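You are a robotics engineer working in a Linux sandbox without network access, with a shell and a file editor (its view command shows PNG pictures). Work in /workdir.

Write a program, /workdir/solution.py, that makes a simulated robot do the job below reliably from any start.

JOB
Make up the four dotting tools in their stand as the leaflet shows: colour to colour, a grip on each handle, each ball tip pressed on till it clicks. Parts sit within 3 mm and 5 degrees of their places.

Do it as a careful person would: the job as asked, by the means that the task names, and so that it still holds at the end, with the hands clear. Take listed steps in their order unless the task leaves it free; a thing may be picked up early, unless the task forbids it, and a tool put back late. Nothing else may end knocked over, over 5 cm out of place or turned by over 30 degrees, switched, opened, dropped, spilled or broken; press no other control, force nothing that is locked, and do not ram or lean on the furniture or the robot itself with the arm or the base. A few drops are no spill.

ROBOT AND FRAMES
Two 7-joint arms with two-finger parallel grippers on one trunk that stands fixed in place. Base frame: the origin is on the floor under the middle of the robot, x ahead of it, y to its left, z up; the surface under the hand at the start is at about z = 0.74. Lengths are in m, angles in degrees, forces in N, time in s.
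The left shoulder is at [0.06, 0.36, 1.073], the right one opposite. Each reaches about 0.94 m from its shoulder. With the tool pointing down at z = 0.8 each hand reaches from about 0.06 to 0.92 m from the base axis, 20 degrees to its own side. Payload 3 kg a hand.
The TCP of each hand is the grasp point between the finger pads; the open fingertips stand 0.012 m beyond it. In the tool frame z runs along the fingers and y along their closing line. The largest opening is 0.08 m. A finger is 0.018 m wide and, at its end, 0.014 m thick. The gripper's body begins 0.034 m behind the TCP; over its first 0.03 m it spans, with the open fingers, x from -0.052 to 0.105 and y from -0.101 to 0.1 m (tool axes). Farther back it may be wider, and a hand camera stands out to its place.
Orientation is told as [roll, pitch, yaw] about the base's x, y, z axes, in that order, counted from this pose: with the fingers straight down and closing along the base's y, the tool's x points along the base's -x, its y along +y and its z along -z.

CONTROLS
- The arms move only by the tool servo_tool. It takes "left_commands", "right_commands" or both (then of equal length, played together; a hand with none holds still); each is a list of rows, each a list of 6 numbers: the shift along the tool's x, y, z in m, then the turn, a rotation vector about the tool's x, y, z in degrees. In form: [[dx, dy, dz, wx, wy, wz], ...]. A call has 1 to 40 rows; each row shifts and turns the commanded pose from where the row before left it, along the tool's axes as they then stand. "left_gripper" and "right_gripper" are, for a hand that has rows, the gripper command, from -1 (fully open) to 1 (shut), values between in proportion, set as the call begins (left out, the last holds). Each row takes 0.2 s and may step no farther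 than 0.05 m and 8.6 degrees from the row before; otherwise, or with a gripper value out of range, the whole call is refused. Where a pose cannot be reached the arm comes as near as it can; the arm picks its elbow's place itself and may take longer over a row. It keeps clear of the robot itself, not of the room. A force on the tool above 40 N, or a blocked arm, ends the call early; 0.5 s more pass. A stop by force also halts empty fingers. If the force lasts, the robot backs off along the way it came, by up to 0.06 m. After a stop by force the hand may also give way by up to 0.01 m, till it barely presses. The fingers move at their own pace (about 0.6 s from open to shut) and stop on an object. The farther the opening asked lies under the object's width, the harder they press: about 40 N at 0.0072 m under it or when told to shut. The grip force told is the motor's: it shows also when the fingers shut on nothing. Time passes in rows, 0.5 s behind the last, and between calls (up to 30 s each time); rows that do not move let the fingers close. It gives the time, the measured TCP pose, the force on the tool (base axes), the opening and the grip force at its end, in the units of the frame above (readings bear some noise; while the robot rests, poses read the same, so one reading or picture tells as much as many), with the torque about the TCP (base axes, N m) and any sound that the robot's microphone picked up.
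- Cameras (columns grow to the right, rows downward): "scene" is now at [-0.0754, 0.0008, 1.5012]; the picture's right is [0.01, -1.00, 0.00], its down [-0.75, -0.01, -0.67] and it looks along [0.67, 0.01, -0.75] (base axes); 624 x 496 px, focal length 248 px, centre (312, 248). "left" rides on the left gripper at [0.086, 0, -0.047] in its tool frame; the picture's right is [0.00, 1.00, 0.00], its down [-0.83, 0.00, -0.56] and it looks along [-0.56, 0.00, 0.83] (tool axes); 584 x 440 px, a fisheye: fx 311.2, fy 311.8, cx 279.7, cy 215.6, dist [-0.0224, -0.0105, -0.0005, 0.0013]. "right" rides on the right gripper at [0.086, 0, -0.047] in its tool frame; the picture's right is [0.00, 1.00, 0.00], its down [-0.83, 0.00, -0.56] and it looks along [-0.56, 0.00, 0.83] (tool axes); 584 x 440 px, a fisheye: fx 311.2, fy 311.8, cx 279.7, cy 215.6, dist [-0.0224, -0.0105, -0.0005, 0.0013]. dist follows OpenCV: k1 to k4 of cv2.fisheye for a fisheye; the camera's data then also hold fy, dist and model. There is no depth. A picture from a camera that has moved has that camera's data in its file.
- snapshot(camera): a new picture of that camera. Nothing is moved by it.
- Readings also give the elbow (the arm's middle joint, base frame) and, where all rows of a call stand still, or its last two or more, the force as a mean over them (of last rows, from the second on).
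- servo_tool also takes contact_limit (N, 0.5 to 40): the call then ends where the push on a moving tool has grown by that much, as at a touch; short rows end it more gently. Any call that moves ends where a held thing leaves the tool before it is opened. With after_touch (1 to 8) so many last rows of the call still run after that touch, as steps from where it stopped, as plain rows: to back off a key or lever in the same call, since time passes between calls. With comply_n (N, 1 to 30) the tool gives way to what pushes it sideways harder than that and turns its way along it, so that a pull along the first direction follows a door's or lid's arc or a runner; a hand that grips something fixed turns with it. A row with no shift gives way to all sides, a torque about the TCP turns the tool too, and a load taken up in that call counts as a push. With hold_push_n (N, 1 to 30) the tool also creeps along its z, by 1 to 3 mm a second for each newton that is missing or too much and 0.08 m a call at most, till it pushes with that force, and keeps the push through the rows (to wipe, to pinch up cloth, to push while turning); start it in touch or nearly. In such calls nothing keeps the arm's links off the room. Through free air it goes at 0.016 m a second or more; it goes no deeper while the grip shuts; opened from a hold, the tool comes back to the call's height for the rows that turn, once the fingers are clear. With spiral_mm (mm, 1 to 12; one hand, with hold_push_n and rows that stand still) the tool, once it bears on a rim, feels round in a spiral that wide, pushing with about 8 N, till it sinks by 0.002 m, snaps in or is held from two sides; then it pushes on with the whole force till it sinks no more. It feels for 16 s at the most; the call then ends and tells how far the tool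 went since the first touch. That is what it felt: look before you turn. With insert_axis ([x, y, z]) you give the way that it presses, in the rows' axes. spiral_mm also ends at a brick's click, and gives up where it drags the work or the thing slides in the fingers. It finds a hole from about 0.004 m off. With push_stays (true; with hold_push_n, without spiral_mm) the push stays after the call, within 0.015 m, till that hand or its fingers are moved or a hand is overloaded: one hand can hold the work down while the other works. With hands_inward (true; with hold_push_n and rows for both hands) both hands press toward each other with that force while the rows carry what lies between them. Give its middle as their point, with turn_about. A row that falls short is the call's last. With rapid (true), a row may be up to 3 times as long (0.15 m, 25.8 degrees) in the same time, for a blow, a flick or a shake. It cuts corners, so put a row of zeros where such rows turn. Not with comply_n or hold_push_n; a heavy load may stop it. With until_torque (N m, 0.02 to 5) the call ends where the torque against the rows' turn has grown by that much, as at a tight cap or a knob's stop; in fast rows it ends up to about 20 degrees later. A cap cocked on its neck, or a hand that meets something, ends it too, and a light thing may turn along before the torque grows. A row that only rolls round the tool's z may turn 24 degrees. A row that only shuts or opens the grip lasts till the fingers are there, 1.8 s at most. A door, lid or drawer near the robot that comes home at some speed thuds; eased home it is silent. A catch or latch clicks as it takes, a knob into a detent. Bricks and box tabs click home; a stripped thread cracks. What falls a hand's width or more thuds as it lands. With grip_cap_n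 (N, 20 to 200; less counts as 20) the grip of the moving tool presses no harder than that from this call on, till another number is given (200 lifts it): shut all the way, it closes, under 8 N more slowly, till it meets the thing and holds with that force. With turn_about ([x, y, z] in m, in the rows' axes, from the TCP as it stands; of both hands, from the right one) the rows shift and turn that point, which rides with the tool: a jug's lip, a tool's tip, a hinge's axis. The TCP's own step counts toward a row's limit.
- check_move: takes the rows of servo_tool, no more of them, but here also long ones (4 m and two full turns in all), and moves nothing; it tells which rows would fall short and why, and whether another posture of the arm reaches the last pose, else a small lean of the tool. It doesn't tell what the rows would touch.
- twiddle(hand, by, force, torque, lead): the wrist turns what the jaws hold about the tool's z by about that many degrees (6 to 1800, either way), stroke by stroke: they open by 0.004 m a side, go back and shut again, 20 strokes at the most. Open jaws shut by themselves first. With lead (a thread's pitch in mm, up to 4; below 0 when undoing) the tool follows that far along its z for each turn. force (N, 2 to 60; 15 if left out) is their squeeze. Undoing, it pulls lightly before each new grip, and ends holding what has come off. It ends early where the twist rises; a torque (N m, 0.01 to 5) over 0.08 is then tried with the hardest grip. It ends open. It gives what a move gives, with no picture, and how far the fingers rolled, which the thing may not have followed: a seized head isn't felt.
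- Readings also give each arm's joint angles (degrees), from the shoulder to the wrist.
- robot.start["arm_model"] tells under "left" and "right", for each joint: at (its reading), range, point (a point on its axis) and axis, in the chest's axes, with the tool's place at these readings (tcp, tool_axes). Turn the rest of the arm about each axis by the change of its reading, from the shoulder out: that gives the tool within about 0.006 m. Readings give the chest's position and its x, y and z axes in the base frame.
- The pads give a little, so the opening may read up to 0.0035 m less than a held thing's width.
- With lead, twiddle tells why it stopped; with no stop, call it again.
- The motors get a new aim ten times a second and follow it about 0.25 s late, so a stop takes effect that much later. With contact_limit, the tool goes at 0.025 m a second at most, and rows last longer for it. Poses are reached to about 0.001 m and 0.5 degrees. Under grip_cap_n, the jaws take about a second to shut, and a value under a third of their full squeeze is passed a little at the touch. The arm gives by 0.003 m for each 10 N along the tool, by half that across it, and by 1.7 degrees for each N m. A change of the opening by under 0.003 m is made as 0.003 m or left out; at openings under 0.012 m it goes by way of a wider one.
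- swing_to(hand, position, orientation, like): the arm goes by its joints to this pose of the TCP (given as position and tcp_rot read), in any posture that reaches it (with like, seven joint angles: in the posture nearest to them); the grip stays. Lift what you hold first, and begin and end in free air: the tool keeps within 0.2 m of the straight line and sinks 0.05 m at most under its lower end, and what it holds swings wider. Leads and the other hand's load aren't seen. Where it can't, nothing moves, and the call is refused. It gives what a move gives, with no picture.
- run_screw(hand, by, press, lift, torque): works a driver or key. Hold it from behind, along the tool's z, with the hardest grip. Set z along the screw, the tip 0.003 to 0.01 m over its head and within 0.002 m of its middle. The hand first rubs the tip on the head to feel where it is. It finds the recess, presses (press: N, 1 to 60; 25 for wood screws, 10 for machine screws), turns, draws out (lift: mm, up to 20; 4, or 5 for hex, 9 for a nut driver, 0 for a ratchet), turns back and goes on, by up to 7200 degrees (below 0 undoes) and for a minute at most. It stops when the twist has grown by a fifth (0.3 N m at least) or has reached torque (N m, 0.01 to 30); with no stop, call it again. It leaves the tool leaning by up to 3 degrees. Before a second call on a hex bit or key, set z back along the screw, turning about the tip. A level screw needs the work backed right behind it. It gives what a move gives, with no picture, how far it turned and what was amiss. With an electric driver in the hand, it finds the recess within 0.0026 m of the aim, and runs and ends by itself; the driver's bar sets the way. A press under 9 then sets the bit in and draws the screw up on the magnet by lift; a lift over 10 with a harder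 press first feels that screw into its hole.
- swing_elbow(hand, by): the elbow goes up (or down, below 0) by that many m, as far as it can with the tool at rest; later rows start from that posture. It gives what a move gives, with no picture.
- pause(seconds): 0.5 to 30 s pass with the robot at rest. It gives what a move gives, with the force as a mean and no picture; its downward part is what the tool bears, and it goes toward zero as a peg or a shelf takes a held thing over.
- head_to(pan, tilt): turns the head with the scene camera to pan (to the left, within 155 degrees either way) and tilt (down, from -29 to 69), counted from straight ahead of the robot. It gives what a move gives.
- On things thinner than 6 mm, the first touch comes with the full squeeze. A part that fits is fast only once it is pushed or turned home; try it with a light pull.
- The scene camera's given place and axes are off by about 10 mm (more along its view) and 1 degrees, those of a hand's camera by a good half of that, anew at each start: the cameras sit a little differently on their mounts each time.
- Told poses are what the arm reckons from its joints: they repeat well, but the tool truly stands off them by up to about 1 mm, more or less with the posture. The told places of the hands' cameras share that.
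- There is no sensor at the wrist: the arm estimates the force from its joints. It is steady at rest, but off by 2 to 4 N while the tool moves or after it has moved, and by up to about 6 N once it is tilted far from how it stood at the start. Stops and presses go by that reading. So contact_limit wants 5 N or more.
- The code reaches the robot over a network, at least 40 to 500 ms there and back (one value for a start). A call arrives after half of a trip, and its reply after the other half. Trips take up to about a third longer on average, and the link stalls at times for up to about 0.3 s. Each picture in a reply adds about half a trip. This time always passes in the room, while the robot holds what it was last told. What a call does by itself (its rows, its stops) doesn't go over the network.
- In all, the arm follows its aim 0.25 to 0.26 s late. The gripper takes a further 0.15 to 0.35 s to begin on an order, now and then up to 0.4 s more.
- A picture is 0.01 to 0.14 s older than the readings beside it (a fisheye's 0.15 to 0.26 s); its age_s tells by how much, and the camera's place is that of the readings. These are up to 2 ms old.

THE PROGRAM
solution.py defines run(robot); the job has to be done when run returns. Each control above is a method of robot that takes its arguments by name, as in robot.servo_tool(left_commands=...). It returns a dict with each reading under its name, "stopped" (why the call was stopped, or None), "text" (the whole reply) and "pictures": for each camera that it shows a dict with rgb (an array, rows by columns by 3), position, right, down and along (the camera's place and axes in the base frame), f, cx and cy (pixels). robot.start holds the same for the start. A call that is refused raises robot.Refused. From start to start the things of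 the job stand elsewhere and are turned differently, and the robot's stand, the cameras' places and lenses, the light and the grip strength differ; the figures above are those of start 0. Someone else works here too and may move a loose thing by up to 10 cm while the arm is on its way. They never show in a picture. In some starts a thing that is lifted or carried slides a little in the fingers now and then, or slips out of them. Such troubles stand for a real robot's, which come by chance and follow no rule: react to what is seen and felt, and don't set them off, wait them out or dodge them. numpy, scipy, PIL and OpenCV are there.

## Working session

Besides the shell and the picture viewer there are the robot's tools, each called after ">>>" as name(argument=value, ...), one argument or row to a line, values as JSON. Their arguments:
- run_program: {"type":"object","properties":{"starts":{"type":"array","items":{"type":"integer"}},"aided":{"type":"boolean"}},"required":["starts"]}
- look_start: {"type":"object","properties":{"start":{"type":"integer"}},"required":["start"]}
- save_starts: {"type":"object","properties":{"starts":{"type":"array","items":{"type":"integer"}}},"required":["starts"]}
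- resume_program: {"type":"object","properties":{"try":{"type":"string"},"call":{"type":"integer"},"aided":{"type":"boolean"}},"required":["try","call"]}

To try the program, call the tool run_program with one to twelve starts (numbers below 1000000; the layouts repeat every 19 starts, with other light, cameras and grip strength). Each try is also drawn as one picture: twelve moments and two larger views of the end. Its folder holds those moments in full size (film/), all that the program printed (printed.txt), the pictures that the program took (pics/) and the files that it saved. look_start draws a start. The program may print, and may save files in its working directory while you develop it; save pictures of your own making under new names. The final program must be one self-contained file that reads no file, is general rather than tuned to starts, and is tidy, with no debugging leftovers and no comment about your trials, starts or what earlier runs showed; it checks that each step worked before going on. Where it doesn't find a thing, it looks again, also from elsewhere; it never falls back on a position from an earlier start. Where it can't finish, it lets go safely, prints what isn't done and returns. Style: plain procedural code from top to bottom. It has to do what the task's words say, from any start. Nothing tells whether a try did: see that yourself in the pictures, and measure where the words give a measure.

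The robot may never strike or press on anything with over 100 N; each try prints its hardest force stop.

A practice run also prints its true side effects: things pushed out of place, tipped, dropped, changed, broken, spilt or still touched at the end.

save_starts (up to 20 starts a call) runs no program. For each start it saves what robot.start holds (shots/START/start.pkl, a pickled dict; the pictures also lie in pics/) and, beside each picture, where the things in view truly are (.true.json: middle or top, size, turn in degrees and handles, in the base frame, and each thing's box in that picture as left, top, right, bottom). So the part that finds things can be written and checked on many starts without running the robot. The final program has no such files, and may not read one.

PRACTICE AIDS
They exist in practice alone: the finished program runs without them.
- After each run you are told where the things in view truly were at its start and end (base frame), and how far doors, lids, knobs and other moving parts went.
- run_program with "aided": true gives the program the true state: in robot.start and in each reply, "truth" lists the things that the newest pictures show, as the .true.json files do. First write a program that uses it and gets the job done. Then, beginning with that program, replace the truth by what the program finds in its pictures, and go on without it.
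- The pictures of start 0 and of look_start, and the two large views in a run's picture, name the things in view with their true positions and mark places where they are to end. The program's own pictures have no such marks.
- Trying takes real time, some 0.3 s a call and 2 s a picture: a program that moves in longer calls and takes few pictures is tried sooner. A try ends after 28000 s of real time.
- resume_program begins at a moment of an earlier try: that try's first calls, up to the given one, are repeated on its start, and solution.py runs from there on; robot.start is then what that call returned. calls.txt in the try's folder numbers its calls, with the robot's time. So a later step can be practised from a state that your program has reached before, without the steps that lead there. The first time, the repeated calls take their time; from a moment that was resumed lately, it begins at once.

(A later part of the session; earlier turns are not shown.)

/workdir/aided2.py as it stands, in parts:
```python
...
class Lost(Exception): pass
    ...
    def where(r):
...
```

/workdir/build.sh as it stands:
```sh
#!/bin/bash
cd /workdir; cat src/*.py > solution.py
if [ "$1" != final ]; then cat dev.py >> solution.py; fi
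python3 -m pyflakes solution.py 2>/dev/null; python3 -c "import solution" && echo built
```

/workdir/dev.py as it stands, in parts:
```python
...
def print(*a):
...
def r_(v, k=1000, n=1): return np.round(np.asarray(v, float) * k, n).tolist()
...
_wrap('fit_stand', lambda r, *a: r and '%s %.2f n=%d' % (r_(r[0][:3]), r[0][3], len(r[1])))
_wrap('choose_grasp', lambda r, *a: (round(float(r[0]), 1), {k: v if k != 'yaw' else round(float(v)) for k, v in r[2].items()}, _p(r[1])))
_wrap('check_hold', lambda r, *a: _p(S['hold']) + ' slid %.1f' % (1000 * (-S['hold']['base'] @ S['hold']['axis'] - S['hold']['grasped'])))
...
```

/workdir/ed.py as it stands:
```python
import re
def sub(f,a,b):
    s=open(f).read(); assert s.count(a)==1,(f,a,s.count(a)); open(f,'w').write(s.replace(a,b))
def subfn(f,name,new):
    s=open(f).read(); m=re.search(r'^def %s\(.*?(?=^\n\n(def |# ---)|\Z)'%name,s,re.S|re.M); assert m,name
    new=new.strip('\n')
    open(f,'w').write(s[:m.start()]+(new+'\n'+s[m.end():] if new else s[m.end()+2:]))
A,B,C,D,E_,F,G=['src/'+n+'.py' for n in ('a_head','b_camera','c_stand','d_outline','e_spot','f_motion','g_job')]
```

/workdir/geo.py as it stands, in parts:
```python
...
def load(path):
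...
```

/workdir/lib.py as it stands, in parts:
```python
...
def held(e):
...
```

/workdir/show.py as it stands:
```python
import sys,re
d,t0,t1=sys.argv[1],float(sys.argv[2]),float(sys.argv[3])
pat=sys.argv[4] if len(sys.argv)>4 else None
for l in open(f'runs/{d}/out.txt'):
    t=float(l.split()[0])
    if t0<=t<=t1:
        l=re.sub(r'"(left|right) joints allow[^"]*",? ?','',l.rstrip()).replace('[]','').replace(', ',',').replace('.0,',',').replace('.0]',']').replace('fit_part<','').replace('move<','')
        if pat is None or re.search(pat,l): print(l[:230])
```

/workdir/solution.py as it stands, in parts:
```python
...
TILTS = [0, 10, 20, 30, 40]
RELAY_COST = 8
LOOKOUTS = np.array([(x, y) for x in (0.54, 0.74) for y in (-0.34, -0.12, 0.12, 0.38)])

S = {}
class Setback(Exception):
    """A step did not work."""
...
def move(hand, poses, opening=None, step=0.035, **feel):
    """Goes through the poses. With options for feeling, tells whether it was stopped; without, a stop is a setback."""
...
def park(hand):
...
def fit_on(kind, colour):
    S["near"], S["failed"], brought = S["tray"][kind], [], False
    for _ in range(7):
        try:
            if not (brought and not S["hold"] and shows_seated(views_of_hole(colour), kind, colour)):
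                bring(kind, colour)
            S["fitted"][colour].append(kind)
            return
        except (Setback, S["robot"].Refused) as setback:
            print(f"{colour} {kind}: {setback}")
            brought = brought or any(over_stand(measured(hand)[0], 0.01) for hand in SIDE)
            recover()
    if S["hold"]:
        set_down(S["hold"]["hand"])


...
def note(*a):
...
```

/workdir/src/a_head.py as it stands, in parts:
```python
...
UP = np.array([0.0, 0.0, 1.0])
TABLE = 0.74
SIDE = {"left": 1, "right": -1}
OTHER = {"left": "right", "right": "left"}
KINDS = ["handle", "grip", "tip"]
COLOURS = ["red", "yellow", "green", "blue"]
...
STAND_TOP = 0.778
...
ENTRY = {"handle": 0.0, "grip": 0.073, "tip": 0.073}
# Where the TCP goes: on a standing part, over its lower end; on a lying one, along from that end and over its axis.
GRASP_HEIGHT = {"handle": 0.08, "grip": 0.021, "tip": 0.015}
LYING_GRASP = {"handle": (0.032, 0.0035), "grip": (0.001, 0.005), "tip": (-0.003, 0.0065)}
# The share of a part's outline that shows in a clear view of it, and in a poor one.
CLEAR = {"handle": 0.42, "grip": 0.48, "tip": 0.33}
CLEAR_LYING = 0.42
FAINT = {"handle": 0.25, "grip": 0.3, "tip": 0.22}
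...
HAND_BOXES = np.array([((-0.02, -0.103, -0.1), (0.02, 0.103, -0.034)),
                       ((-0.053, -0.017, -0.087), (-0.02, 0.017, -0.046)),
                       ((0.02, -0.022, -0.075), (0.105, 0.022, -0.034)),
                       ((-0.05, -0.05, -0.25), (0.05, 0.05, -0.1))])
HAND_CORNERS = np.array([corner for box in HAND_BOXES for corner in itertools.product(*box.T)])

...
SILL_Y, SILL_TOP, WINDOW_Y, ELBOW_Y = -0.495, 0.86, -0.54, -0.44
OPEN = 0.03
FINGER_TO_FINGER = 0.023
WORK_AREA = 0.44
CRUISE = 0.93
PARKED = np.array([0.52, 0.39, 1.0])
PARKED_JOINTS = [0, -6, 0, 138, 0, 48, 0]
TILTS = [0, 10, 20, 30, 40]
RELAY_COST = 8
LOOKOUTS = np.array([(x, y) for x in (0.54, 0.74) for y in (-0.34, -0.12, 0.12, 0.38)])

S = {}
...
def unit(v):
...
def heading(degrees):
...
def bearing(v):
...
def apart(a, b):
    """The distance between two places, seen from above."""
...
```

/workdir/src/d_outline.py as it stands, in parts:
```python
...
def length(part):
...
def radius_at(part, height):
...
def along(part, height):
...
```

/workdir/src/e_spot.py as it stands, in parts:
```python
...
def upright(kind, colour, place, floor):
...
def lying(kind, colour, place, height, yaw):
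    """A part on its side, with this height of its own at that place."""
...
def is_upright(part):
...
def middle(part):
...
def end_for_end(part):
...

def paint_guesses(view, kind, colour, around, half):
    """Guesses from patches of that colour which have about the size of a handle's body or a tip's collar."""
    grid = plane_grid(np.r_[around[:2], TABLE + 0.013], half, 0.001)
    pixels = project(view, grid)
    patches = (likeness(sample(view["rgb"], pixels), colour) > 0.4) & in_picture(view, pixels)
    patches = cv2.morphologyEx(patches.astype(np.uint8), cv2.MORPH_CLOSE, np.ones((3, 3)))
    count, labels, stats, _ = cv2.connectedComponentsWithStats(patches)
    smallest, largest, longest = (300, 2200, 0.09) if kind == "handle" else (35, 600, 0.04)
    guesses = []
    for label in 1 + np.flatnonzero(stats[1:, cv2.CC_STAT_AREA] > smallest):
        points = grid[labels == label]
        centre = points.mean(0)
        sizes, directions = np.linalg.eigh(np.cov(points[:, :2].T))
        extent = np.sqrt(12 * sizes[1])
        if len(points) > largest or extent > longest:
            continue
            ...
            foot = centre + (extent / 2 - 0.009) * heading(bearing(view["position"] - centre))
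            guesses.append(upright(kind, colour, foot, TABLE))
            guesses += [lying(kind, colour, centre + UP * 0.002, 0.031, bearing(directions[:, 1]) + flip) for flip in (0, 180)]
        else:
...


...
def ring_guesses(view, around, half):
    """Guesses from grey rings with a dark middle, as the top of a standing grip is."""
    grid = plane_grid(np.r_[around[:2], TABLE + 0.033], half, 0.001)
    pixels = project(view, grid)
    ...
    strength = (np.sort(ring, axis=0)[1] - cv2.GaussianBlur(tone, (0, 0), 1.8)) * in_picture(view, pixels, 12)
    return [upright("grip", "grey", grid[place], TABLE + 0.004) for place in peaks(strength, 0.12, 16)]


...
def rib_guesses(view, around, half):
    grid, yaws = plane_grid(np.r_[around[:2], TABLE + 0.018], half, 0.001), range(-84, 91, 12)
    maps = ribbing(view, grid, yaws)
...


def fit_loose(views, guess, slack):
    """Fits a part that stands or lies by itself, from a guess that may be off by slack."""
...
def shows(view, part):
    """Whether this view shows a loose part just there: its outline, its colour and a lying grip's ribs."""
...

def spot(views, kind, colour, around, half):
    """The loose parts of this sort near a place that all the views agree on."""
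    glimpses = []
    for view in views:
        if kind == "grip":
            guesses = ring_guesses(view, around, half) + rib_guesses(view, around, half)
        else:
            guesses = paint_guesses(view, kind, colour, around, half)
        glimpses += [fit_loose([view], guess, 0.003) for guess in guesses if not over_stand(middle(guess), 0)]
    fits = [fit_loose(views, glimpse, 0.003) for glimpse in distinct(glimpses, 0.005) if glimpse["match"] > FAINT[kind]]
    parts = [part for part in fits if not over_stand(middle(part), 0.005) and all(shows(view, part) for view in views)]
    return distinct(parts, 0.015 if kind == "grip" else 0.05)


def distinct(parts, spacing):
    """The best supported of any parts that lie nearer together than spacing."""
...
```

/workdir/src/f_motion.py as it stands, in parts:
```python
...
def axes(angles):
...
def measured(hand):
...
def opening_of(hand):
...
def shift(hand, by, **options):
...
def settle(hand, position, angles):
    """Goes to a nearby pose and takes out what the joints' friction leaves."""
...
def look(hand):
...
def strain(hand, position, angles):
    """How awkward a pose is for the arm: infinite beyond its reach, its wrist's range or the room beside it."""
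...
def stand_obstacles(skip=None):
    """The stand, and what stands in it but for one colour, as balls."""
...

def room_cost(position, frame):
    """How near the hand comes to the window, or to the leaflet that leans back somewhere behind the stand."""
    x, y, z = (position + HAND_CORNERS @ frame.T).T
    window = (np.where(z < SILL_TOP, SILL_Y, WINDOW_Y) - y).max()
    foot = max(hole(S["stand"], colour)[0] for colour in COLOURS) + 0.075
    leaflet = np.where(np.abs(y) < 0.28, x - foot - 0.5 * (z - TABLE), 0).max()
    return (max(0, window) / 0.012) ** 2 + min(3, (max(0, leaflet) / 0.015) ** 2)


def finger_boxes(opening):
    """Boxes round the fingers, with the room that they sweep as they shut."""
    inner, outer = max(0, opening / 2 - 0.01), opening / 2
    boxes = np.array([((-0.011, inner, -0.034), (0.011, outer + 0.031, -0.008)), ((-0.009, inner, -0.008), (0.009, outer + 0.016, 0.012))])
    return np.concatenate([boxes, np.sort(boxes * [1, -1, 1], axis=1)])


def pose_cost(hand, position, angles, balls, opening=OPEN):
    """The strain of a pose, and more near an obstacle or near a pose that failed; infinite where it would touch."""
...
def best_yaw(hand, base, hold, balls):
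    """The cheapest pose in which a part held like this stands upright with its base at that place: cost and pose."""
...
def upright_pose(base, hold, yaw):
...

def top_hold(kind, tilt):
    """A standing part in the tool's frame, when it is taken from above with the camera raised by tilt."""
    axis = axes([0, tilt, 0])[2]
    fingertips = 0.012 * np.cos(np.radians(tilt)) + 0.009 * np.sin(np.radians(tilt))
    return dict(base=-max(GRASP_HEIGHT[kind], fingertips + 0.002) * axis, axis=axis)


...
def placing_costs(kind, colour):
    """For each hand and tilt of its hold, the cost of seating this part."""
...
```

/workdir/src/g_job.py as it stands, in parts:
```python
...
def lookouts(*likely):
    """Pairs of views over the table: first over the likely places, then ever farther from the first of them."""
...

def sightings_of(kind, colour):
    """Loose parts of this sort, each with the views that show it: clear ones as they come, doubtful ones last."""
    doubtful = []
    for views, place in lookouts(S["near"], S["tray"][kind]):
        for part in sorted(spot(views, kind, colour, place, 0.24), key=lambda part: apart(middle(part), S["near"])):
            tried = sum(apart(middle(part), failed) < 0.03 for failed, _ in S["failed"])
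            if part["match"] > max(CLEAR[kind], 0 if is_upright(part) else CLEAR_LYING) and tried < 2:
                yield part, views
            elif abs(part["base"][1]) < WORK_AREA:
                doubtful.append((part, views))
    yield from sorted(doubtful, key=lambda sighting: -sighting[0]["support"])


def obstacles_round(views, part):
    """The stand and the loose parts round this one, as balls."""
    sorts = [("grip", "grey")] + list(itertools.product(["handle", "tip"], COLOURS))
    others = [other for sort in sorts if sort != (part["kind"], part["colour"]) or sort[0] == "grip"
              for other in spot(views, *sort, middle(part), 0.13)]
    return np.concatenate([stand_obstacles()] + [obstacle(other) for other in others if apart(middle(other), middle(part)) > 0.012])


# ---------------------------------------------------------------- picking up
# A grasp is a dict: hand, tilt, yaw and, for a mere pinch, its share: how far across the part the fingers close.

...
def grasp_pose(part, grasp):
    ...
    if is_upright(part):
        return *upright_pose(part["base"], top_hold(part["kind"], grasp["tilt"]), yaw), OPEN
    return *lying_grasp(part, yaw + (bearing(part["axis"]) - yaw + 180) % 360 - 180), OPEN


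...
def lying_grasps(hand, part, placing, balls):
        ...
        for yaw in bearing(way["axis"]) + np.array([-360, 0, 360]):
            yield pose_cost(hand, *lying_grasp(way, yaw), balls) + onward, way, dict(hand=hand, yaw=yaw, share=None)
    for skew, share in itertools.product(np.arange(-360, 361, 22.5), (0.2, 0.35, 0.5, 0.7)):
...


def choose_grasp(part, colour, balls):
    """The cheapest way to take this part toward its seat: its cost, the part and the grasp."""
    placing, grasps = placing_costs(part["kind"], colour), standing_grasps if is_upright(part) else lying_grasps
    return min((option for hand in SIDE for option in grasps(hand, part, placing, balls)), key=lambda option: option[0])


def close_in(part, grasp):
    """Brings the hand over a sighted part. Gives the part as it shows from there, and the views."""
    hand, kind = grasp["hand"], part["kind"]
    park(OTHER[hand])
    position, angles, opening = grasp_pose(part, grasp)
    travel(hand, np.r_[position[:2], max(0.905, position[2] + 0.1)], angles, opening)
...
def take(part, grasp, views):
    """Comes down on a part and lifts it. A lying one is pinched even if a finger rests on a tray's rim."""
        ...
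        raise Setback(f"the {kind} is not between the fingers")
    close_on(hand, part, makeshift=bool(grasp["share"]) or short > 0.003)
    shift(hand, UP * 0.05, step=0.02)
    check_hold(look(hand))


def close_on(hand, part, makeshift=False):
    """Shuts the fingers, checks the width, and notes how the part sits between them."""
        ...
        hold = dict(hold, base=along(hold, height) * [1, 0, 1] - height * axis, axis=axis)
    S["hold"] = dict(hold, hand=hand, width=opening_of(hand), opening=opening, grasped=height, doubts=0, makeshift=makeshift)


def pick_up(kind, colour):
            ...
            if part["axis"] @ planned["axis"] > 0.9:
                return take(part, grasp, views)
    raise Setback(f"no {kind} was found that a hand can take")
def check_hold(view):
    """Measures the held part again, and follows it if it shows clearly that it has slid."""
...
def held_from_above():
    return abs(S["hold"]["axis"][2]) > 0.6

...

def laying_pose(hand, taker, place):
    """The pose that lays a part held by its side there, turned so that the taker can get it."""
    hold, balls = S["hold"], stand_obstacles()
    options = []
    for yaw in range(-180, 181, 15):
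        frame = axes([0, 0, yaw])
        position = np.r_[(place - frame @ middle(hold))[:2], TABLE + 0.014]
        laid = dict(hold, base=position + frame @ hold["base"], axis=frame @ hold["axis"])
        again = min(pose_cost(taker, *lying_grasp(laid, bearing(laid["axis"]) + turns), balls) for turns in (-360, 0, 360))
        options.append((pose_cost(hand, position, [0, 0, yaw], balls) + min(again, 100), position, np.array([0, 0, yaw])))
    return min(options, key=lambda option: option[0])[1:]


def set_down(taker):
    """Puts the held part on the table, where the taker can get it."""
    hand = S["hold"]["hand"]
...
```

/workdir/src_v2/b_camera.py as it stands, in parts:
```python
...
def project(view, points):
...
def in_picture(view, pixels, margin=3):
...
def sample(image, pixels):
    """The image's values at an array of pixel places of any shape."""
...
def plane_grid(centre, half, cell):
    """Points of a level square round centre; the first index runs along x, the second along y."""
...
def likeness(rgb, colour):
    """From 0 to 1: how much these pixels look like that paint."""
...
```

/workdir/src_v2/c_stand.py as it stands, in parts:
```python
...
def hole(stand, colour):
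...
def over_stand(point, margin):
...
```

```bash
cd /workdir; ls runs/018_start5 | head; grep -h "PRINT" runs/00*/out.txt runs/01[0-3]*/out.txt | grep -v "All four" | sed 's/^ *[0-9.]* PRINT //' | cut -c1-70 | sed -E 's/^(red|green|blue|yellow) //' | sort | uniq -c | sort -rn | head -30; grep -c "" runs/*/out.txt | wc -l; cat lib.py | head -40
```

```text
calls.txt
film
film.png
log.pkl
out.txt
pics
printed.txt
solution.py
     40 handle: the handle is not where it was held out
      6 tip: the tip is no longer where it was seen
      5 tip: the tip does not click
      5 grip: the grip is no longer where it was seen
      5 grip: no grip was found that a hand can take
      4 tip: the tip is not between the fingers
      4 handle: the table is not felt under the hand
      3 tip: the hand met something beside the tip
      3 tip: the fingers met something beside the tip
      2 handle: the right hand was stopped: stopped in row 2 (right hand
      2 handle: the fingers missed the handle
      2 grip: the left hand did not get there
      1 tip: the right hand was stopped: stopped in row 14 (right hand): t
      1 tip: the right hand did not get there
      1 tip: the left hand was stopped: stopped in row 3 (left hand): the
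      1 handle: the right hand was stopped: stopped in row 9 (right hand
      1 handle: the right hand was stopped: stopped in row 7 (right hand):
      1 handle: the right hand was stopped: stopped in row 28 (right hand)
      1 handle: the right hand was stopped: stopped in row 16 (right ha
      1 handle: the left hand did not get there
      1 handle: the handle has slid in the fingers
      1 handle: the handle does not show in its place
      1 grip: the right hand was stopped: stopped in row 3 (right hand): 
      1 grip: the blue handle does not show in the stand
      1 Stopped: the table is not felt under the hand
      1 Stopped: the left hand did not get there
      1 Not done: red tip, yellow handle, yellow grip, yellow tip, green handl
      1 Not done: red tip
      1 Not done: red handle, red grip, red tip, yellow handle, yellow grip, y
      1 Not done: red handle, red grip, red tip, yellow grip, yellow tip, gree
60
import glob
for f in sorted(glob.glob('/workdir/src/*.py')): exec(compile(open(f).read(),f,'exec'))
from data import *
import time
RUNS=sorted(glob.glob('/workdir/runs/00[789]*'))
def tru(e,name):
    L=[t for t in e['truth'] if t['name']==name]
    return L[0] if L else None
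MOUNT=pickle.load(open('/workdir/mounts.pkl','rb'))
def vw(d,e): return make_view(e['pic'],MOUNT[d,e['hand']])
def side(v,p,ax,s0,s1,w=0.014,res=0.0001,raw=None):
    n=unit(np.cross(ax,p+ax*(s0+s1)/2-v['position']))
    P=p+np.arange(s1,s0,-res)[:,None,None]*ax+np.arange(-w,w,res)[None,:,None]*n
    uv=project(v,P).astype('float32')
    im=cv2.remap(v['rgb'] if raw is None else raw,uv[...,0],uv[...,1],cv2.INTER_CUBIC).astype('float32')
    return 255*(np.clip(im,0,255)/255)**0.7
def axes_(a): return Rotation.from_euler('xyz',a,degrees=True).as_matrix()@np.diag([-1.,1,-1])
def vw(d,e):
    v=make_view(e['pic'],MOUNT[d,e['hand']])
    v['hands']=[(np.array(p),axes_(a),w) for p,a,w in e['pose'].values()]
    return v
def draw(v,parts,s=3,pad=25,box=None):
    P=[project(v,outline(p,v)[0]) for p in parts];A=np.concatenate(P)
    if box is None:
        lo=np.maximum(A.min(0)-pad,0).astype(int);hi=(A.max(0)+pad).astype(int)
    else: lo,hi=np.array(box[:2]),np.array(box[2:])
    im=v['rgb'][lo[1]:hi[1],lo[0]:hi[0]];im=255*(im/max(120,np.percentile(im,99))).clip(0,1)**0.7
    im=cv2.resize(im,None,fx=s,fy=s,interpolation=cv2.INTER_CUBIC).clip(0,255).astype('uint8')
    for p,c in zip(P,[(255,0,255),(0,255,255),(255,255,0)]*9):
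        for q in p: cv2.circle(im,tuple(np.round(((q-lo+.5)*s-.5)*16).astype(int)),14,c,-1,cv2.LINE_AA,4)
    return im
def truepart(t):
    n=t['name'];kind='handle' if 'handle' in n else 'grip' if 'grip' in n else 'tip'
    p=dict(kind=kind,colour=None if kind=='grip' else n.split()[0])
    p['axis']=UP*np.cos(np.radians(t['tilt']))+heading(t['yaw']-90)*np.sin(np.radians(t['tilt']))
    p['base']=np.array(t['centre'])-p['axis']*length(p)/2
    return p
def nearest(e,name,p=None):
    if p is None: p=np.array(e['pose'][e['hand']][0])
    L=[t for t in e['truth'] if t['name']==name]
```

```bash
cd /workdir; cat > t30.py <<'E'
import pickle,glob,numpy as np
for f in sorted(glob.glob('runs/0*/log.pkl')):
    try: L=pickle.load(open(f,'rb'))
    except Exception as e: continue
    if not L or not isinstance(L[0],dict) or not L[0].get('truth'): continue
    first={};done=set();held=set()
    for e in L:
        if e.get('hold'): held.add((e['hold']['colour'],e['hold']['kind']))
        for t in e['truth'] or []:
            n=t['name']
            if 'grip' in n: continue
            k=(n.split()[0],'handle' if 'handle' in n else 'tip')
            c=np.array(t['centre'])
            if n not in first: first[n]=c
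            elif n not in done and k not in held and np.linalg.norm(c-first[n])>0.012:
                done.add(n); print(f.split('/')[1],'%.0f'%e['t'],n,np.round(first[n],3),'->',np.round(c,3))
    del L
E
python3 t30.py 2>&1 | head -50
```

```text
007_start17 25 folded blue t-shirt [0.835 0.566 0.771] -> [0.845 0.57  0.75 ]
007_start17 31 blue tool handle [0.672 0.331 0.758] -> [0.672 0.332 0.81 ]
007_start17 80 green tool handle [0.677 0.282 0.758] -> [0.677 0.283 0.808]
007_start17 132 yellow tool handle [0.682 0.232 0.758] -> [0.681 0.234 0.808]
007_start17 176 red tool handle [0.667 0.381 0.758] -> [0.667 0.383 0.809]
007_start17 332 blue ball tip [ 0.741 -0.385  0.768] -> [ 0.74  -0.385  0.818]
007_start17 371 green ball tip [ 0.775 -0.239  0.766] -> [ 0.775 -0.24   0.816]
007_start17 406 yellow ball tip [ 0.764 -0.288  0.764] -> [ 0.763 -0.289  0.815]
007_start17 434 red ball tip [ 0.752 -0.336  0.763] -> [ 0.751 -0.336  0.814]
008_start13 30 blue tool handle [0.598 0.275 0.758] -> [0.598 0.275 0.809]
008_start13 72 green tool handle [0.616 0.229 0.758] -> [0.616 0.229 0.808]
008_start13 118 yellow tool handle [0.635 0.183 0.758] -> [0.635 0.183 0.808]
008_start13 162 red tool handle [0.579 0.322 0.758] -> [0.579 0.323 0.809]
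008_start13 324 blue ball tip [ 0.669 -0.387  0.768] -> [ 0.669 -0.386  0.818]
008_start13 360 green ball tip [ 0.701 -0.241  0.766] -> [ 0.701 -0.241  0.816]
008_start13 389 yellow ball tip [ 0.691 -0.289  0.764] -> [ 0.69  -0.289  0.814]
008_start13 418 red ball tip [ 0.68  -0.338  0.763] -> [ 0.679 -0.338  0.814]
008_start16 25 folded blue t-shirt [0.835 0.516 0.771] -> [0.845 0.52  0.75 ]
008_start16 31 red tool handle [0.735 0.32  0.758] -> [0.734 0.321 0.809]
008_start16 76 yellow tool handle [0.716 0.171 0.758] -> [0.715 0.173 0.808]
008_start16 118 green tool handle [0.722 0.221 0.758] -> [0.722 0.221 0.809]
008_start16 173 blue tool handle [0.728 0.27  0.758] -> [0.728 0.271 0.809]
008_start16 325 red ball tip [ 0.777 -0.379  0.763] -> [ 0.776 -0.379  0.814]
008_start16 357 yellow ball tip [ 0.787 -0.33   0.764] -> [ 0.786 -0.33   0.815]
008_start16 386 green ball tip [ 0.796 -0.281  0.766] -> [ 0.794 -0.28   0.815]
008_start16 414 blue ball tip [ 0.768 -0.428  0.768] -> [ 0.767 -0.427  0.819]
008_start2 36 red tool handle [0.529 0.303 0.758] -> [0.528 0.303 0.808]
008_start2 84 yellow tool handle [0.513 0.154 0.758] -> [0.513 0.154 0.808]
008_start2 146 green tool handle [0.518 0.204 0.758] -> [0.519 0.204 0.808]
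008_start2 206 blue tool handle [0.524 0.254 0.758] -> [0.524 0.254 0.809]
008_start2 372 red ball tip [ 0.581 -0.317  0.763] -> [ 0.581 -0.317  0.813]
008_start2 406 yellow ball tip [ 0.571 -0.268  0.764] -> [ 0.571 -0.268  0.815]
008_start2 440 green ball tip [ 0.562 -0.219  0.766] -> [ 0.562 -0.219  0.814]
008_start2 472 blue ball tip [ 0.59  -0.366  0.768] -> [ 0.59  -0.366  0.818]
008_start9 36 red tool handle [0.645 0.358 0.758] -> [0.645 0.358 0.808]
008_start9 88 yellow tool handle [0.723 0.23  0.758] -> [0.723 0.231 0.808]
008_start9 144 green tool handle [0.697 0.273 0.758] -> [0.696 0.273 0.808]
008_start9 195 blue tool handle [0.671 0.315 0.758] -> [0.67  0.316 0.809]
008_start9 378 red ball tip [ 0.659 -0.299  0.763] -> [ 0.659 -0.3    0.814]
008_start9 418 yellow ball tip [ 0.678 -0.253  0.764] -> [ 0.678 -0.253  0.815]
008_start9 458 green ball tip [ 0.697 -0.207  0.766] -> [ 0.697 -0.207  0.817]
008_start9 491 blue ball tip [ 0.64  -0.346  0.768] -> [ 0.64  -0.347  0.816]
009_start1 35 blue tool handle [0.662 0.32  0.758] -> [0.661 0.32  0.809]
009_start1 80 green tool handle [0.653 0.271 0.758] -> [0.652 0.271 0.809]
009_start1 127 yellow tool handle [0.644 0.221 0.758] -> [0.644 0.223 0.809]
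009_start1 171 red tool handle [0.67  0.369 0.758] -> [0.67  0.37  0.808]
009_start1 341 blue ball tip [ 0.642 -0.37   0.768] -> [ 0.642 -0.37   0.818]
009_start1 382 green ball tip [ 0.667 -0.222  0.766] -> [ 0.666 -0.221  0.816]
009_start1 420 yellow ball tip [ 0.658 -0.271  0.764] -> [ 0.658 -0.271  0.815]
009_start1 453 red ball tip [ 0.65  -0.321  0.763] -> [ 0.649 -0.319  0.814]
```

```bash
cd /workdir; sed -i 's/np.linalg.norm(c-first\[n\])>0.012/np.linalg.norm((c-first[n])[:2])>0.012 and "shirt" not in n/' t30.py; python3 t30.py 2>&1 | head -40; grep -l "no longer\|not between\|has been moved\|met something" runs/01[13]*/out.txt | while read f; do echo $f; grep -m2 "PRINT" $f | cut -c1-100; done
```

```text
007_start17 39 blue tool handle [0.672 0.331 0.758] -> [ 0.62  -0.014  0.942]
007_start17 90 green tool handle [0.677 0.282 0.758] -> [ 0.621 -0.013  0.942]
007_start17 142 yellow tool handle [0.682 0.232 0.758] -> [ 0.621 -0.014  0.94 ]
007_start17 183 red tool handle [0.667 0.381 0.758] -> [ 0.62  -0.015  0.94 ]
007_start17 340 blue ball tip [ 0.741 -0.385  0.768] -> [0.807 0.082 0.908]
007_start17 377 green ball tip [ 0.775 -0.239  0.766] -> [0.763 0.04  0.909]
007_start17 410 yellow ball tip [ 0.764 -0.288  0.764] -> [ 0.72  -0.001  0.905]
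007_start17 438 red ball tip [ 0.752 -0.336  0.763] -> [ 0.677 -0.044  0.904]
008_start13 38 blue tool handle [0.598 0.275 0.758] -> [ 0.621 -0.014  0.94 ]
008_start13 82 green tool handle [0.616 0.229 0.758] -> [ 0.62  -0.014  0.941]
008_start13 127 yellow tool handle [0.635 0.183 0.758] -> [ 0.62  -0.014  0.941]
008_start13 171 red tool handle [0.579 0.322 0.758] -> [ 0.62  -0.014  0.941]
008_start13 332 blue ball tip [ 0.669 -0.387  0.768] -> [0.76  0.062 0.909]
008_start13 364 green ball tip [ 0.701 -0.241  0.766] -> [0.776 0.003 0.906]
008_start13 394 yellow ball tip [ 0.691 -0.289  0.764] -> [ 0.791 -0.055  0.904]
008_start13 424 red ball tip [ 0.68  -0.338  0.763] -> [ 0.807 -0.113  0.904]
008_start16 39 red tool handle [0.735 0.32  0.758] -> [ 0.619 -0.014  0.939]
008_start16 86 yellow tool handle [0.716 0.171 0.758] -> [ 0.62  -0.013  0.94 ]
008_start16 125 green tool handle [0.722 0.221 0.758] -> [ 0.62  -0.014  0.941]
008_start16 180 blue tool handle [0.728 0.27  0.758] -> [ 0.62  -0.014  0.942]
008_start16 330 red ball tip [ 0.777 -0.379  0.763] -> [ 0.838 -0.048  0.904]
008_start16 361 yellow ball tip [ 0.787 -0.33   0.764] -> [ 0.777 -0.043  0.906]
008_start16 390 green ball tip [ 0.796 -0.281  0.766] -> [ 0.717 -0.039  0.906]
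008_start16 418 blue ball tip [ 0.768 -0.428  0.768] -> [ 0.658 -0.033  0.911]
008_start2 44 red tool handle [0.529 0.303 0.758] -> [ 0.5   -0.015  0.939]
008_start2 92 yellow tool handle [0.513 0.154 0.758] -> [ 0.5   -0.015  0.941]
008_start2 153 green tool handle [0.518 0.204 0.758] -> [ 0.5   -0.015  0.941]
008_start2 214 blue tool handle [0.524 0.254 0.758] -> [ 0.5   -0.015  0.94 ]
008_start2 376 red ball tip [ 0.581 -0.317  0.763] -> [ 0.681 -0.02   0.904]
008_start2 409 yellow ball tip [ 0.571 -0.268  0.764] -> [ 0.627 -0.046  0.907]
008_start2 444 green ball tip [ 0.562 -0.219  0.766] -> [ 0.572 -0.071  0.906]
008_start2 476 blue ball tip [ 0.59  -0.366  0.768] -> [ 0.518 -0.097  0.909]
008_start9 46 red tool handle [0.645 0.358 0.758] -> [ 0.62  -0.016  0.939]
008_start9 101 yellow tool handle [0.723 0.23  0.758] -> [ 0.619 -0.015  0.941]
008_start9 156 green tool handle [0.697 0.273 0.758] -> [ 0.62  -0.017  0.941]
008_start9 203 blue tool handle [0.671 0.315 0.758] -> [ 0.619 -0.016  0.941]
008_start9 384 red ball tip [ 0.659 -0.299  0.763] -> [0.816 0.04  0.905]
008_start9 424 yellow ball tip [ 0.678 -0.253  0.764] -> [0.756 0.044 0.906]
008_start9 462 green ball tip [ 0.697 -0.207  0.766] -> [0.695 0.049 0.908]
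008_start9 496 blue ball tip [ 0.64  -0.346  0.768] -> [0.636 0.053 0.908]
runs/011_start21/out.txt
 472.4 PRINT green tip: the fingers met something beside the tip
 494.3 PRINT green tip: the fingers met something beside the tip
runs/011_start8/out.txt
 328.9 PRINT yellow grip: the left hand did not get there
 457.3 PRINT green tip: the fingers met something beside the tip
runs/013_start104/out.txt
 458.1 PRINT blue grip: the right hand was stopped: stopped in row 3 (right hand): the held thing le
 528.8 PRINT blue grip: no grip was found that a hand can take
runs/013_start105/out.txt
 340.9 PRINT yellow grip: the grip is no longer where it was seen
 549.2 PRINT red tip: the right hand was stopped: stopped in row 14 (right hand): the held thing lef
runs/013_start107/out.txt
 275.6 PRINT red grip: the grip is no longer where it was seen
 572.2 PRINT All four tools are made up.
runs/013_start95/out.txt
 447.9 PRINT red grip: the grip is no longer where it was seen
 697.1 PRINT All four tools are made up.
```

```bash
cd /workdir; sed -i 's/and "shirt" not in n/and "shirt" not in n and abs(c[2]-first[n][2])<0.02/' t30.py; python3 t30.py 2>&1 | grep -v "^01[4-8].*\(tip\|handle\) \[" | head -30; for r in 013_start107:260:300 013_start95:435:470 013_start105:325:365; do IFS=: read a b c <<< $r; python3 show.py $a $b $c 'SPOT grip|PRINT' | cut -c1-200; done
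```

```text
 269.0 SPOT grip grey [([498,-239,759],(0.73),True_),([532,-333,758],(0.65),True_),([515,-286,759],(0.64),True_),([549,-380,759],(0.64),True_)]
 269.0 SPOT grip grey [([498,-239,759],(0.73),True_),([532,-333,758],(0.65),True_),([515,-286,759],(0.64),True_),([549,-380,759],(0.64),True_)]
 275.6 PRINT red grip: the grip is no longer where it was seen
 288.2 SPOT grip grey [([498,-239,759],(0.8),True_),([586,-346,759],(0.71),True_),([549,-380,758],(0.69),True_),([532,-333,758],(0.62),True_)]
 288.2 SPOT grip grey [([498,-239,759],(0.8),True_),([586,-346,759],(0.71),True_),([532,-333,758],(0.62),True_)]
 440.7 SPOT grip grey [([520,-364,759],(0.62),True_)]
 440.7 SPOT grip grey [([520,-364,759],(0.62),True_)]
 447.9 PRINT red grip: the grip is no longer where it was seen
 462.3 SPOT grip grey [([576,-284,760],(0.61),True_)]
 462.3 SPOT grip grey [([576,-284,760],(0.61),True_)]
 334.3 SPOT grip grey [([560,-345,759],(0.78),True_),([560,-395,758],(0.77),True_)]
 334.3 SPOT grip grey [([560,-345,759],(0.78),True_),([560,-395,758],(0.77),True_)]
 340.9 PRINT yellow grip: the grip is no longer where it was seen
 353.6 SPOT grip grey [([560,-395,759],(0.66),True_),([591,-294,760],(0.64),True_)]
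 353.6 SPOT grip grey [([560,-395,759],(0.65),True_),([591,-294,760],(0.64),True_)]
```

```bash
cd /workdir; cp -r src src_v3; python3 - <<'E'
from ed import *
# ---- constants
sub(A,"""TILTS = [0, 10, 20, 30, 40]
""","""TILTS = [0, 10, 20, 30, 40]
PINCH_TILTS = [-35, -18, 0, 20, 40, 60]
PUSH = 0.06
""")
sub(A,"""HAND_CORNERS =""","""CAMERA = np.array([0.086, 0, -0.047])
HAND_CORNERS =""")
# ---- spotting on the stand's top
sub(E_,'''def paint_guesses(view, kind, colour, around, half):
    """Guesses from patches of that colour which have about the size of a handle's body or a tip's collar."""
    grid = plane_grid(np.r_[around[:2], TABLE + 0.013], half, 0.001)
    pixels = project(view, grid)
    patches = (likeness(sample(view["rgb"], pixels), colour) > 0.4) & in_picture(view, pixels)
    patches = cv2.morphologyEx(patches.astype(np.uint8), cv2.MORPH_CLOSE, np.ones((3, 3)))
''','''def paint_guesses(view, kind, colour, around, half):
    """Guesses from patches of that colour which have about the size of a handle's body or a tip's collar."""
    grid = plane_grid(around + UP * 0.009, half, 0.001)
    pixels = project(view, grid)
    patches = np.uint8((likeness(sample(view["rgb"], pixels), colour) > 0.4) & in_picture(view, pixels))
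    if around[2] < STAND_TOP:
        patches = cv2.morphologyEx(patches, cv2.MORPH_CLOSE, np.ones((3, 3)))
    else:
        patches = cv2.morphologyEx(patches, cv2.MORPH_OPEN, cv2.getStructuringElement(cv2.MORPH_ELLIPSE, (10, 10)))
''')
sub(E_,"guesses.append(upright(kind, colour, foot, TABLE))","guesses.append(upright(kind, colour, foot, around[2] - 0.004))")
sub(E_,"plane_grid(np.r_[around[:2], TABLE + 0.033], half, 0.001)","plane_grid(around + UP * 0.029, half, 0.001)")
sub(E_,'upright("grip", "grey", grid[place], TABLE + 0.004)','upright("grip", "grey", grid[place], around[2])')
sub(E_,"plane_grid(np.r_[around[:2], TABLE + 0.018], half, 0.001)","plane_grid(around + UP * 0.014, half, 0.001)")
subfn(E_,'spot','''
def spot(views, kind, colour, around, half):
    """The loose parts of this sort that all the views agree on, near a place on a tray's or the stand's level."""
    on_top, glimpses = around[2] >= STAND_TOP, []
    for view in views:
        if kind == "grip":
            guesses = ring_guesses(view, around, half) + rib_guesses(view, around, half)
        else:
            guesses = paint_guesses(view, kind, colour, around, half)
        glimpses += [fit_loose([view], guess, 0.003) for guess in guesses if over_stand(middle(guess), 0) == on_top]
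    fits = [fit_loose(views, glimpse, 0.003) for glimpse in distinct(glimpses, 0.005) if glimpse["match"] > FAINT[kind]]
    parts = [part for part in fits if over_stand(middle(part), 0) == on_top and all(shows(view, part) for view in views)]
    return distinct(parts, 0.015 if kind == "grip" else 0.05)
''')
sub(A,"TABLE = 0.74\n","TABLE = 0.74\nTRAY_FLOOR = 0.744\n")
sub(A,"WORK_AREA = 0.44\n","WORK_AREA, FRINGE = 0.44, 0.08\n")
subfn(G,'sightings_of','''
def sightings_of(kind, colour):
    """Loose parts of this sort, each with the views that show it: clear ones as they come, doubtful ones last."""
    doubtful = []
    for views, place in lookouts(S["near"], S["tray"][kind], S["stand"]):
        parts = spot(views, kind, colour, np.r_[place, TRAY_FLOOR], 0.24)
        if S["failed"] and over_stand(np.r_[place, 0], 0.12):
            parts += spot(views, kind, colour, np.r_[S["stand"][:2], STAND_TOP], 0.14)
        for part in sorted(parts, key=lambda part: apart(middle(part), S["near"])):
            tried = sum(apart(middle(part), failed) < 0.03 for failed, _ in S["failed"])
            clear = part["match"] > max(CLEAR[kind], 0 if is_upright(part) else CLEAR_LYING) + 0.05 * tried
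            if clear and abs(part["base"][1]) < WORK_AREA + FRINGE:
                yield part, views
            elif abs(part["base"][1]) < WORK_AREA:
                doubtful.append((part, views))
    yield from sorted(doubtful, key=lambda sighting: -sighting[0]["support"])
''')
sub(G,"for other in spot(views, *sort, middle(part), 0.13)]","for other in spot(views, *sort, np.r_[middle(part)[:2], TRAY_FLOOR], 0.13)]")
# ---- costs
subfn(F,'room_cost','''
def room_cost(position, frame):
    """How near the hand comes to the table, the window, or the leaflet that leans back somewhere behind the stand."""
    x, y, z = (position + HAND_CORNERS @ frame.T).T
    if z.min() < TABLE + 0.008:
        return np.inf
    trays = TABLE + 0.022 - z.min()
    window = (np.where(z < SILL_TOP, SILL_Y, WINDOW_Y) - y).max()
    foot = max(hole(S["stand"], colour)[0] for colour in COLOURS) + 0.075
    leaflet = np.where(np.abs(y) < 0.28, x - foot - 0.5 * (z - TABLE), 0).max()
    return (max(0, trays) / 0.005) ** 2 + (max(0, window) / 0.012) ** 2 + min(3, (max(0, leaflet) / 0.015) ** 2)


def fingertips(tilt):
    """How far the fingers reach below the TCP."""
    return 0.012 * np.cos(np.radians(tilt)) + 0.009 * abs(np.sin(np.radians(tilt)))
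''')
subfn(F,'pose_cost','''
def clearance(boxes, position, frame, balls):
    centres = (balls[:, :3] - position) @ frame
    outside = np.maximum(0, np.maximum(boxes[:, :1] - centres, centres - boxes[:, 1:]))
    return (np.linalg.norm(outside, axis=-1) - balls[:, 3]).min(initial=1)


def pose_cost(hand, position, angles, balls, opening=OPEN):
    """The strain of a pose, and more near an obstacle or near a pose that failed; infinite where it would touch."""
    cost, frame = strain(hand, position, angles), axes(angles)
    if cost == np.inf:
        return cost
    beside = balls[balls[:, 2] + balls[:, 3] > position[2] - fingertips(angles[1])]
    gap = min(clearance(HAND_BOXES, position, frame, balls), clearance(finger_boxes(opening), position, frame, beside))
    if gap < 0.002:
        return np.inf
    for place, turned in S["failed"]:
        if np.linalg.norm(axes(turned) - frame) < 0.6:
            cost += 4 * max(0, 1 - apart(place, position) / 0.025)
    return cost + room_cost(position, frame) + (max(0, 0.012 - gap) / 0.005) ** 2
''')
subfn(F,'top_hold','''
def top_hold(kind, tilt):
    """A standing part in the tool's frame, when it is taken from above with the camera raised by tilt."""
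    axis = axes([0, tilt, 0])[2]
    return dict(base=-max(GRASP_HEIGHT[kind], fingertips(tilt) + 0.002) * axis, axis=axis)
''')
s=open(G).read()
a=s.index("# A grasp is a dict"); b=s.index("def choose_grasp")
s=s[:a]+'''# A grasp is a dict: hand, tilt, yaw, its way, and its share, which tells where on a lying part it acts.
# The ways: "top" and "side" hold a standing or lying part well; a "pinch" or a "push" only gets it out into the open.

def over_lying(part, place, tilt):
    """Where the TCP goes for the fingers to reach down past this place on a lying part's axis."""
    floor = STAND_TOP if middle(part)[2] > STAND_TOP else TABLE
    return np.r_[place[:2], max(place[2] - LYING_GRASP[part["kind"]][1], floor + 0.0015) + fingertips(tilt)]


def side_pose(part, yaw, share=0):
    place = along(part, LYING_GRASP[part["kind"]][0] + share * length(part))
    return over_lying(part, place, 0), np.array([0, 0, yaw + (bearing(part["axis"]) - yaw + 180) % 360 - 180])


def pinch_pose(part, tilt, yaw, share):
    """The pose that straddles the thick stretch of a lying part at any yaw, and the opening that this takes."""
    frame, heights = axes([0, 0, yaw]), np.linspace(0.0002, length(part) - 0.0002, 40)[:, None]
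    flank = radius_at(part, heights) * unit(np.cross(UP, part["axis"]))
    edge = np.array([along(part, heights) + flank, along(part, heights) - flank]) @ frame
    thick = edge[:, np.minimum.accumulate(radius_at(part, heights[:, 0])) > 0.0045, 0]
    x = thick.min() + share * np.ptp(thick)
    _, y, z = edge[np.abs(edge[..., 0] - x) < 0.012].T
    place = frame @ [x, (y.min() + y.max()) / 2, z.mean()]
    return over_lying(part, place, tilt), np.array([0, tilt, yaw]), np.ptp(y) + 0.009


def push_pose(part, tilt, yaw, share):
    """The pose with the shut fingers off one end of a lying part and clear of the stand's side, and the push from there."""
    way = heading(bearing(part["axis"]) + 180 * share)
    aside = np.cross(UP, way) * np.sign(np.cross(UP, way) @ (middle(part) - S["stand"][:3]))
    place = along(part, share * length(part)) - 0.021 * way + 0.008 * aside
    return over_lying(part, place, tilt), np.array([0, tilt, yaw]), PUSH * way


def grasp_pose(part, grasp):
    """The hand's position, angles and opening for this grasp."""
    tilt, yaw, share = grasp["tilt"], grasp["yaw"], grasp["share"]
    if grasp["way"] == "top":
        return *upright_pose(part["base"], top_hold(part["kind"], tilt), yaw), OPEN
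    if grasp["way"] == "side":
        return *side_pose(part, yaw, share), OPEN
    if grasp["way"] == "pinch":
        return pinch_pose(part, tilt, yaw, share)
    return *push_pose(part, tilt, yaw, share)[:2], 0


def cheapest_taking(hand, kind, placing):
    """The cost and tilt with which this hand best takes a part out of the other one."""
    return min((placing[hand, tilt], tilt) for tilt in (TILTS if kind == "handle" else [0]))


def lying_cost(hand, part, balls, position, angles, opening=OPEN):
    """The cost of a pose at a lying part, which the camera should see as the hand comes down."""
    cost = pose_cost(hand, position, angles, balls, opening)
    if cost == np.inf:
        return cost
    sight = middle(part) + np.outer(np.linspace(0.12, 0.8, 14), position + UP * 0.05 + axes(angles) @ CAMERA - middle(part))
    return cost + 6 * (np.linalg.norm(sight[:, None] - balls[:, :3], axis=2) < balls[:, 3]).any()


def top_grasps(hand, part, placing, balls):
    for tilt in TILTS:
        cost, (_, angles) = best_yaw(hand, part["base"], top_hold(part["kind"], tilt), balls)
        cost += min(placing[hand, tilt], RELAY_COST + tilt / 15)
        yield cost, part, dict(hand=hand, way="top", tilt=tilt, yaw=angles[2], share=0)


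def side_grasps(hand, part, placing, balls):
    onward = min(RELAY_COST, cheapest_taking(OTHER[hand], part["kind"], placing)[0])
    ways_round = [part, end_for_end(part)] if part["kind"] == "grip" else [part]
    shares = (0, 0.12, -0.14) if part["kind"] == "handle" else [0]
    for turned, share, turns in itertools.product(ways_round, shares, (-360, 0, 360)):
        yaw = bearing(turned["axis"]) + turns
        cost = lying_cost(hand, turned, balls, *side_pose(turned, yaw, share)) + onward + 8 * abs(share)
        yield cost, turned, dict(hand=hand, way="side", tilt=0, yaw=yaw, share=share)


def pinches(hand, part, balls):
    for tilt, skew, share in itertools.product(PINCH_TILTS, np.arange(-360, 361, 22.5), np.linspace(0, 1, 5)):
        yaw = bearing(part["axis"]) + skew
        position, angles, opening = pinch_pose(part, tilt, yaw, share)
        if opening < (0.04 if part["kind"] == "handle" else 0.06):
            doubt = 3 * abs(np.sin(np.radians(2 * skew))) + 3 * (opening > 0.043) + 2 * abs(share - 0.5) + abs(tilt) / 20
            cost = lying_cost(hand, part, balls, position, angles, opening) + RELAY_COST + 1 + doubt
            yield cost, part, dict(hand=hand, way="pinch", tilt=tilt, yaw=yaw, share=share)


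def pushes(hand, part, balls):
    for tilt, skew, share in itertools.product(PINCH_TILTS, (-270, -90, 90, 270), (0, 1)):
        yaw = bearing(part["axis"]) + skew
        position, angles, push = push_pose(part, tilt, yaw, share)
        cost = max(lying_cost(hand, part, balls, position + gone * push, angles, 0) for gone in (0, 0.3, 0.6, 1))
        inward = push @ (S["stand"][:3] - middle(part)) > 0
        yield cost + 2 * RELAY_COST + 6 * inward, part, dict(hand=hand, way="push", tilt=tilt, yaw=yaw, share=share)


'''+s[b:]
open(G,'w').write(s)
sub(A,'''# Where the TCP goes: on a standing part, over its lower end; on a lying one, along from that end and over its axis.
GRASP_HEIGHT = {"handle": 0.08, "grip": 0.021, "tip": 0.015}
LYING_GRASP = {"handle": (0.032, 0.0035), "grip": (0.001, 0.005), "tip": (-0.003, 0.0065)}
''','''# How far from its lower end a standing part is held, and a lying one; how far the fingers reach under a lying one's axis.
GRASP_HEIGHT = {"handle": 0.08, "grip": 0.021, "tip": 0.015}
LYING_GRASP = {"handle": (0.032, 0.0085), "grip": (0.001, 0.007), "tip": (-0.003, 0.0055)}
''')
subfn(G,'choose_grasp','''
def choose_grasp(part, colour, balls):
    """The cheapest way to take this part toward its seat: its cost, the part and the grasp."""
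    placing, grasps = placing_costs(part["kind"], colour), top_grasps if is_upright(part) else side_grasps
    options = [option for hand in SIDE for option in grasps(hand, part, placing, balls)]
    if not is_upright(part) and min(cost for cost, _, _ in options) > RELAY_COST + 1:
        for hand in SIDE:
            options += pinches(hand, part, balls)
            options += pushes(hand, part, balls) if over_stand(middle(part), 0.03) else []
    return min(options, key=lambda option: option[0])
''')
sub(G,'''    close_on(hand, part, makeshift=bool(grasp["share"]) or short > 0.003)
    shift(hand, UP * 0.05, step=0.02)
    check_hold(look(hand))
''','''    close_on(hand, part, makeshift=grasp["way"] == "pinch" or short > 0.003)
    shift(hand, UP * 0.05, step=0.02)
    check_hold(look(hand))


def push_clear(part, grasp):
    """Pushes a part lengthwise along the stand, toward where the fingers can get round it."""
    hand = grasp["hand"]
    position, angles, push = push_pose(part, grasp["tilt"], grasp["yaw"], grasp["share"])
    settle(hand, position + UP * 0.04, angles)
    if shift(hand, position - measured(hand)[0], step=0.005, contact_limit=8) or shift(hand, push, step=0.005, contact_limit=8):
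        S["failed"].append((position, angles))
    shift(hand, UP * 0.06, step=0.02)
''')
sub(G,"                return take(part, grasp, views)",'                return push_clear(part, grasp) if grasp["way"] == "push" else take(part, grasp, views)')
sub(G,'''    S["hold"] = dict(hold, hand=hand, width=opening_of(hand), opening=opening, grasped=height, doubts=0, makeshift=makeshift)''',
'''    S["hold"] = dict(hold, hand=hand, width=opening_of(hand), opening=opening, tilt=measured(hand)[1][1], grasped=height,
                     doubts=0, makeshift=makeshift)''')
sub(G,'''    return abs(S["hold"]["axis"][2]) > 0.6''','''    return S["hold"]["axis"][2] < -0.6 and not S["hold"]["makeshift"]''')
subfn(G,'laying_pose','''
def laying_pose(hand, taker, place):
    """The pose that lays a part held by its side there, turned so that the taker can get it."""
    hold, balls = S["hold"], stand_obstacles()
    tilt, options = np.clip(hold["tilt"], 0, 30), []
    for yaw in range(-180, 181, 15):
        angles = np.array([0, tilt, yaw])
        frame = axes(angles)
        hanging = -min(frame[2] @ hold["base"], frame[2] @ along(hold, length(hold)))
        position = np.r_[(place - frame @ middle(hold))[:2], TABLE + max(fingertips(tilt) + 0.002, hanging + 0.007)]
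        laid = lying(hold["kind"], hold["colour"], place, length(hold) / 2, bearing(frame @ hold["axis"]))
        again = min(pose_cost(taker, *side_pose(laid, bearing(laid["axis"]) + turns), balls) for turns in (-360, 0, 360))
        options.append((pose_cost(hand, position, angles, balls) + min(again, 100), position, angles))
    return min(options, key=lambda option: option[0])[1:]
''')
E
grep -n "lying_grasp\|held_from_above" src/*.py; sed -i "s/{k: v if k != 'yaw' else round(float(v)) for k, v in r\[2\].items()}/' '.join(str(v if isinstance(v, str) else round(float(v), 2)) for v in r[2].values())/" dev.py; ./build.sh; cat t24.py
```

```text
src/g_job.py:307:def held_from_above():
src/g_job.py:399:    if held_from_above():
src/g_job.py:532:        if held_from_above():
built
from lib import *
import sys
def tp(t):
    p=truepart(t)
    if p['kind']=='grip': p['colour']='grey'
    return p
for d in sorted(glob.glob('runs/'+sys.argv[1])):
    L=log(d)
    for i,e in enumerate(L[:-1]):
        if 'drop' in e and 'drop' in L[i+1]:
            k,c,q=e['drop'];S['stand']=e['stand'];V=[lv(e),lv(L[i+1])];t0=time.time()
            P=spot(V,k,'grey' if k=='grip' else c,q,0.24)
            name={'grip':'grey finger grip','tip':c+' ball tip','handle':c+' tool handle'}[k]
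            T=[t for t in L[i+1]['truth'] if t['name']==name]
            out=[]
            for t in T:
                if k=='grip' and t['tilt']<20 and t['centre'][2]<0.77: 
                    P=[p for p in P if not (is_upright(p) and apart(middle(p),np.array(t['centre']))<0.005)];continue
                m=[p for p in P if apart(middle(p),np.array(t['centre']))<0.02]
                if m:
                    p=m[0];P.remove(p) if False else None;P=[x for x in P if x is not p]
                    a=np.degrees(np.arccos(np.clip(abs(p['axis']@tp(t)['axis']) if k=='grip' else p['axis']@tp(t)['axis'],-1,1)))
                    out.append('tilt%d m%.2f err%s ang%.0f'%(t['tilt'],p['match'],np.round((middle(p)-t['centre'])*1000,1),a))
                else: out.append('MISS tilt%d %s'%(t['tilt'],t['centre']))
            if out or P: print(d[-2:],i,k,c,out,['FALSE %s %.2f up=%d'%(np.round(middle(p),2),p['match'],is_upright(p)) for p in P],'%.0fs'%(time.time()-t0))
```

```bash
cd /workdir; python3 - <<'E'
from ed import *
sub(G,"    for _ in range(7):\n","    for _ in range(ATTEMPTS):\n")
sub(A,"RELAY_COST = 8\n","RELAY_COST = 8\nATTEMPTS = 7\n")
E
cat > exp_slip.py <<'E'


# ---- experiment: let parts go once on their way, then carry on
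def _drop(hand, chance, lo, hi):
    key = S['job']; done = S.setdefault('dropped', set())
    rng = S.setdefault('rng', np.random.default_rng(int(abs(S['stand'][3]) * 1000) % 100000))
    if key in done or rng.random() > chance: return
    done.add(key)
    p, a = S['aim'][hand]; goal = hole(S['stand'], key[1]); z = max(0.93, min(p[2], 0.98))
    u = rng.uniform(lo, hi)
    def at(u):
        if u < 0: return np.r_[p[:2], z + u / 0.5 * (z - p[2])]
        return np.r_[p[:2] + u * (goal[:2] - p[:2]), z]
    a2 = a + [rng.uniform(-10, 10), rng.uniform(0, 15), 0] if abs(a[1]) < 30 else np.array([0, 15, a[2]])
    park(OTHER[hand])
    if u > 0: move(hand, [(at(0), a)])
    move(hand, [(at(u), a2)])
    note('DROPPING', key, r_(at(u)))
    move(hand, [(at(min(u + 0.15, 1)), a2)] * 5, OPEN)
    move(hand, [S['aim'][hand]] * 4, 0.0)
    raise Setback('DROP')
def take(part, grasp, views, _f=take):
    _f(part, grasp, views); _drop(grasp['hand'], EARLY[S['job'][0]], -0.5, 0.5)
def seat(colour, yaw, _f=seat):
    _drop(S['hold']['hand'], LATE[S['job'][0]], 0.55, 1.0); _f(colour, yaw)
def fit_on(kind, colour, _f=fit_on):
    if (kind, colour) in S.setdefault('seen', set()): return
    S['job'] = kind, colour; S['seen'].add((kind, colour))
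    return _f(kind, colour)
ATTEMPTS = 4
EARLY = dict(handle=0.1, grip=0.15, tip=0.15)
LATE = dict(handle=0.3, grip=0.5, tip=0.8)
E
./build.sh; cat exp_slip.py >> solution.py; python3 -c "import solution"
```

```text
built
```

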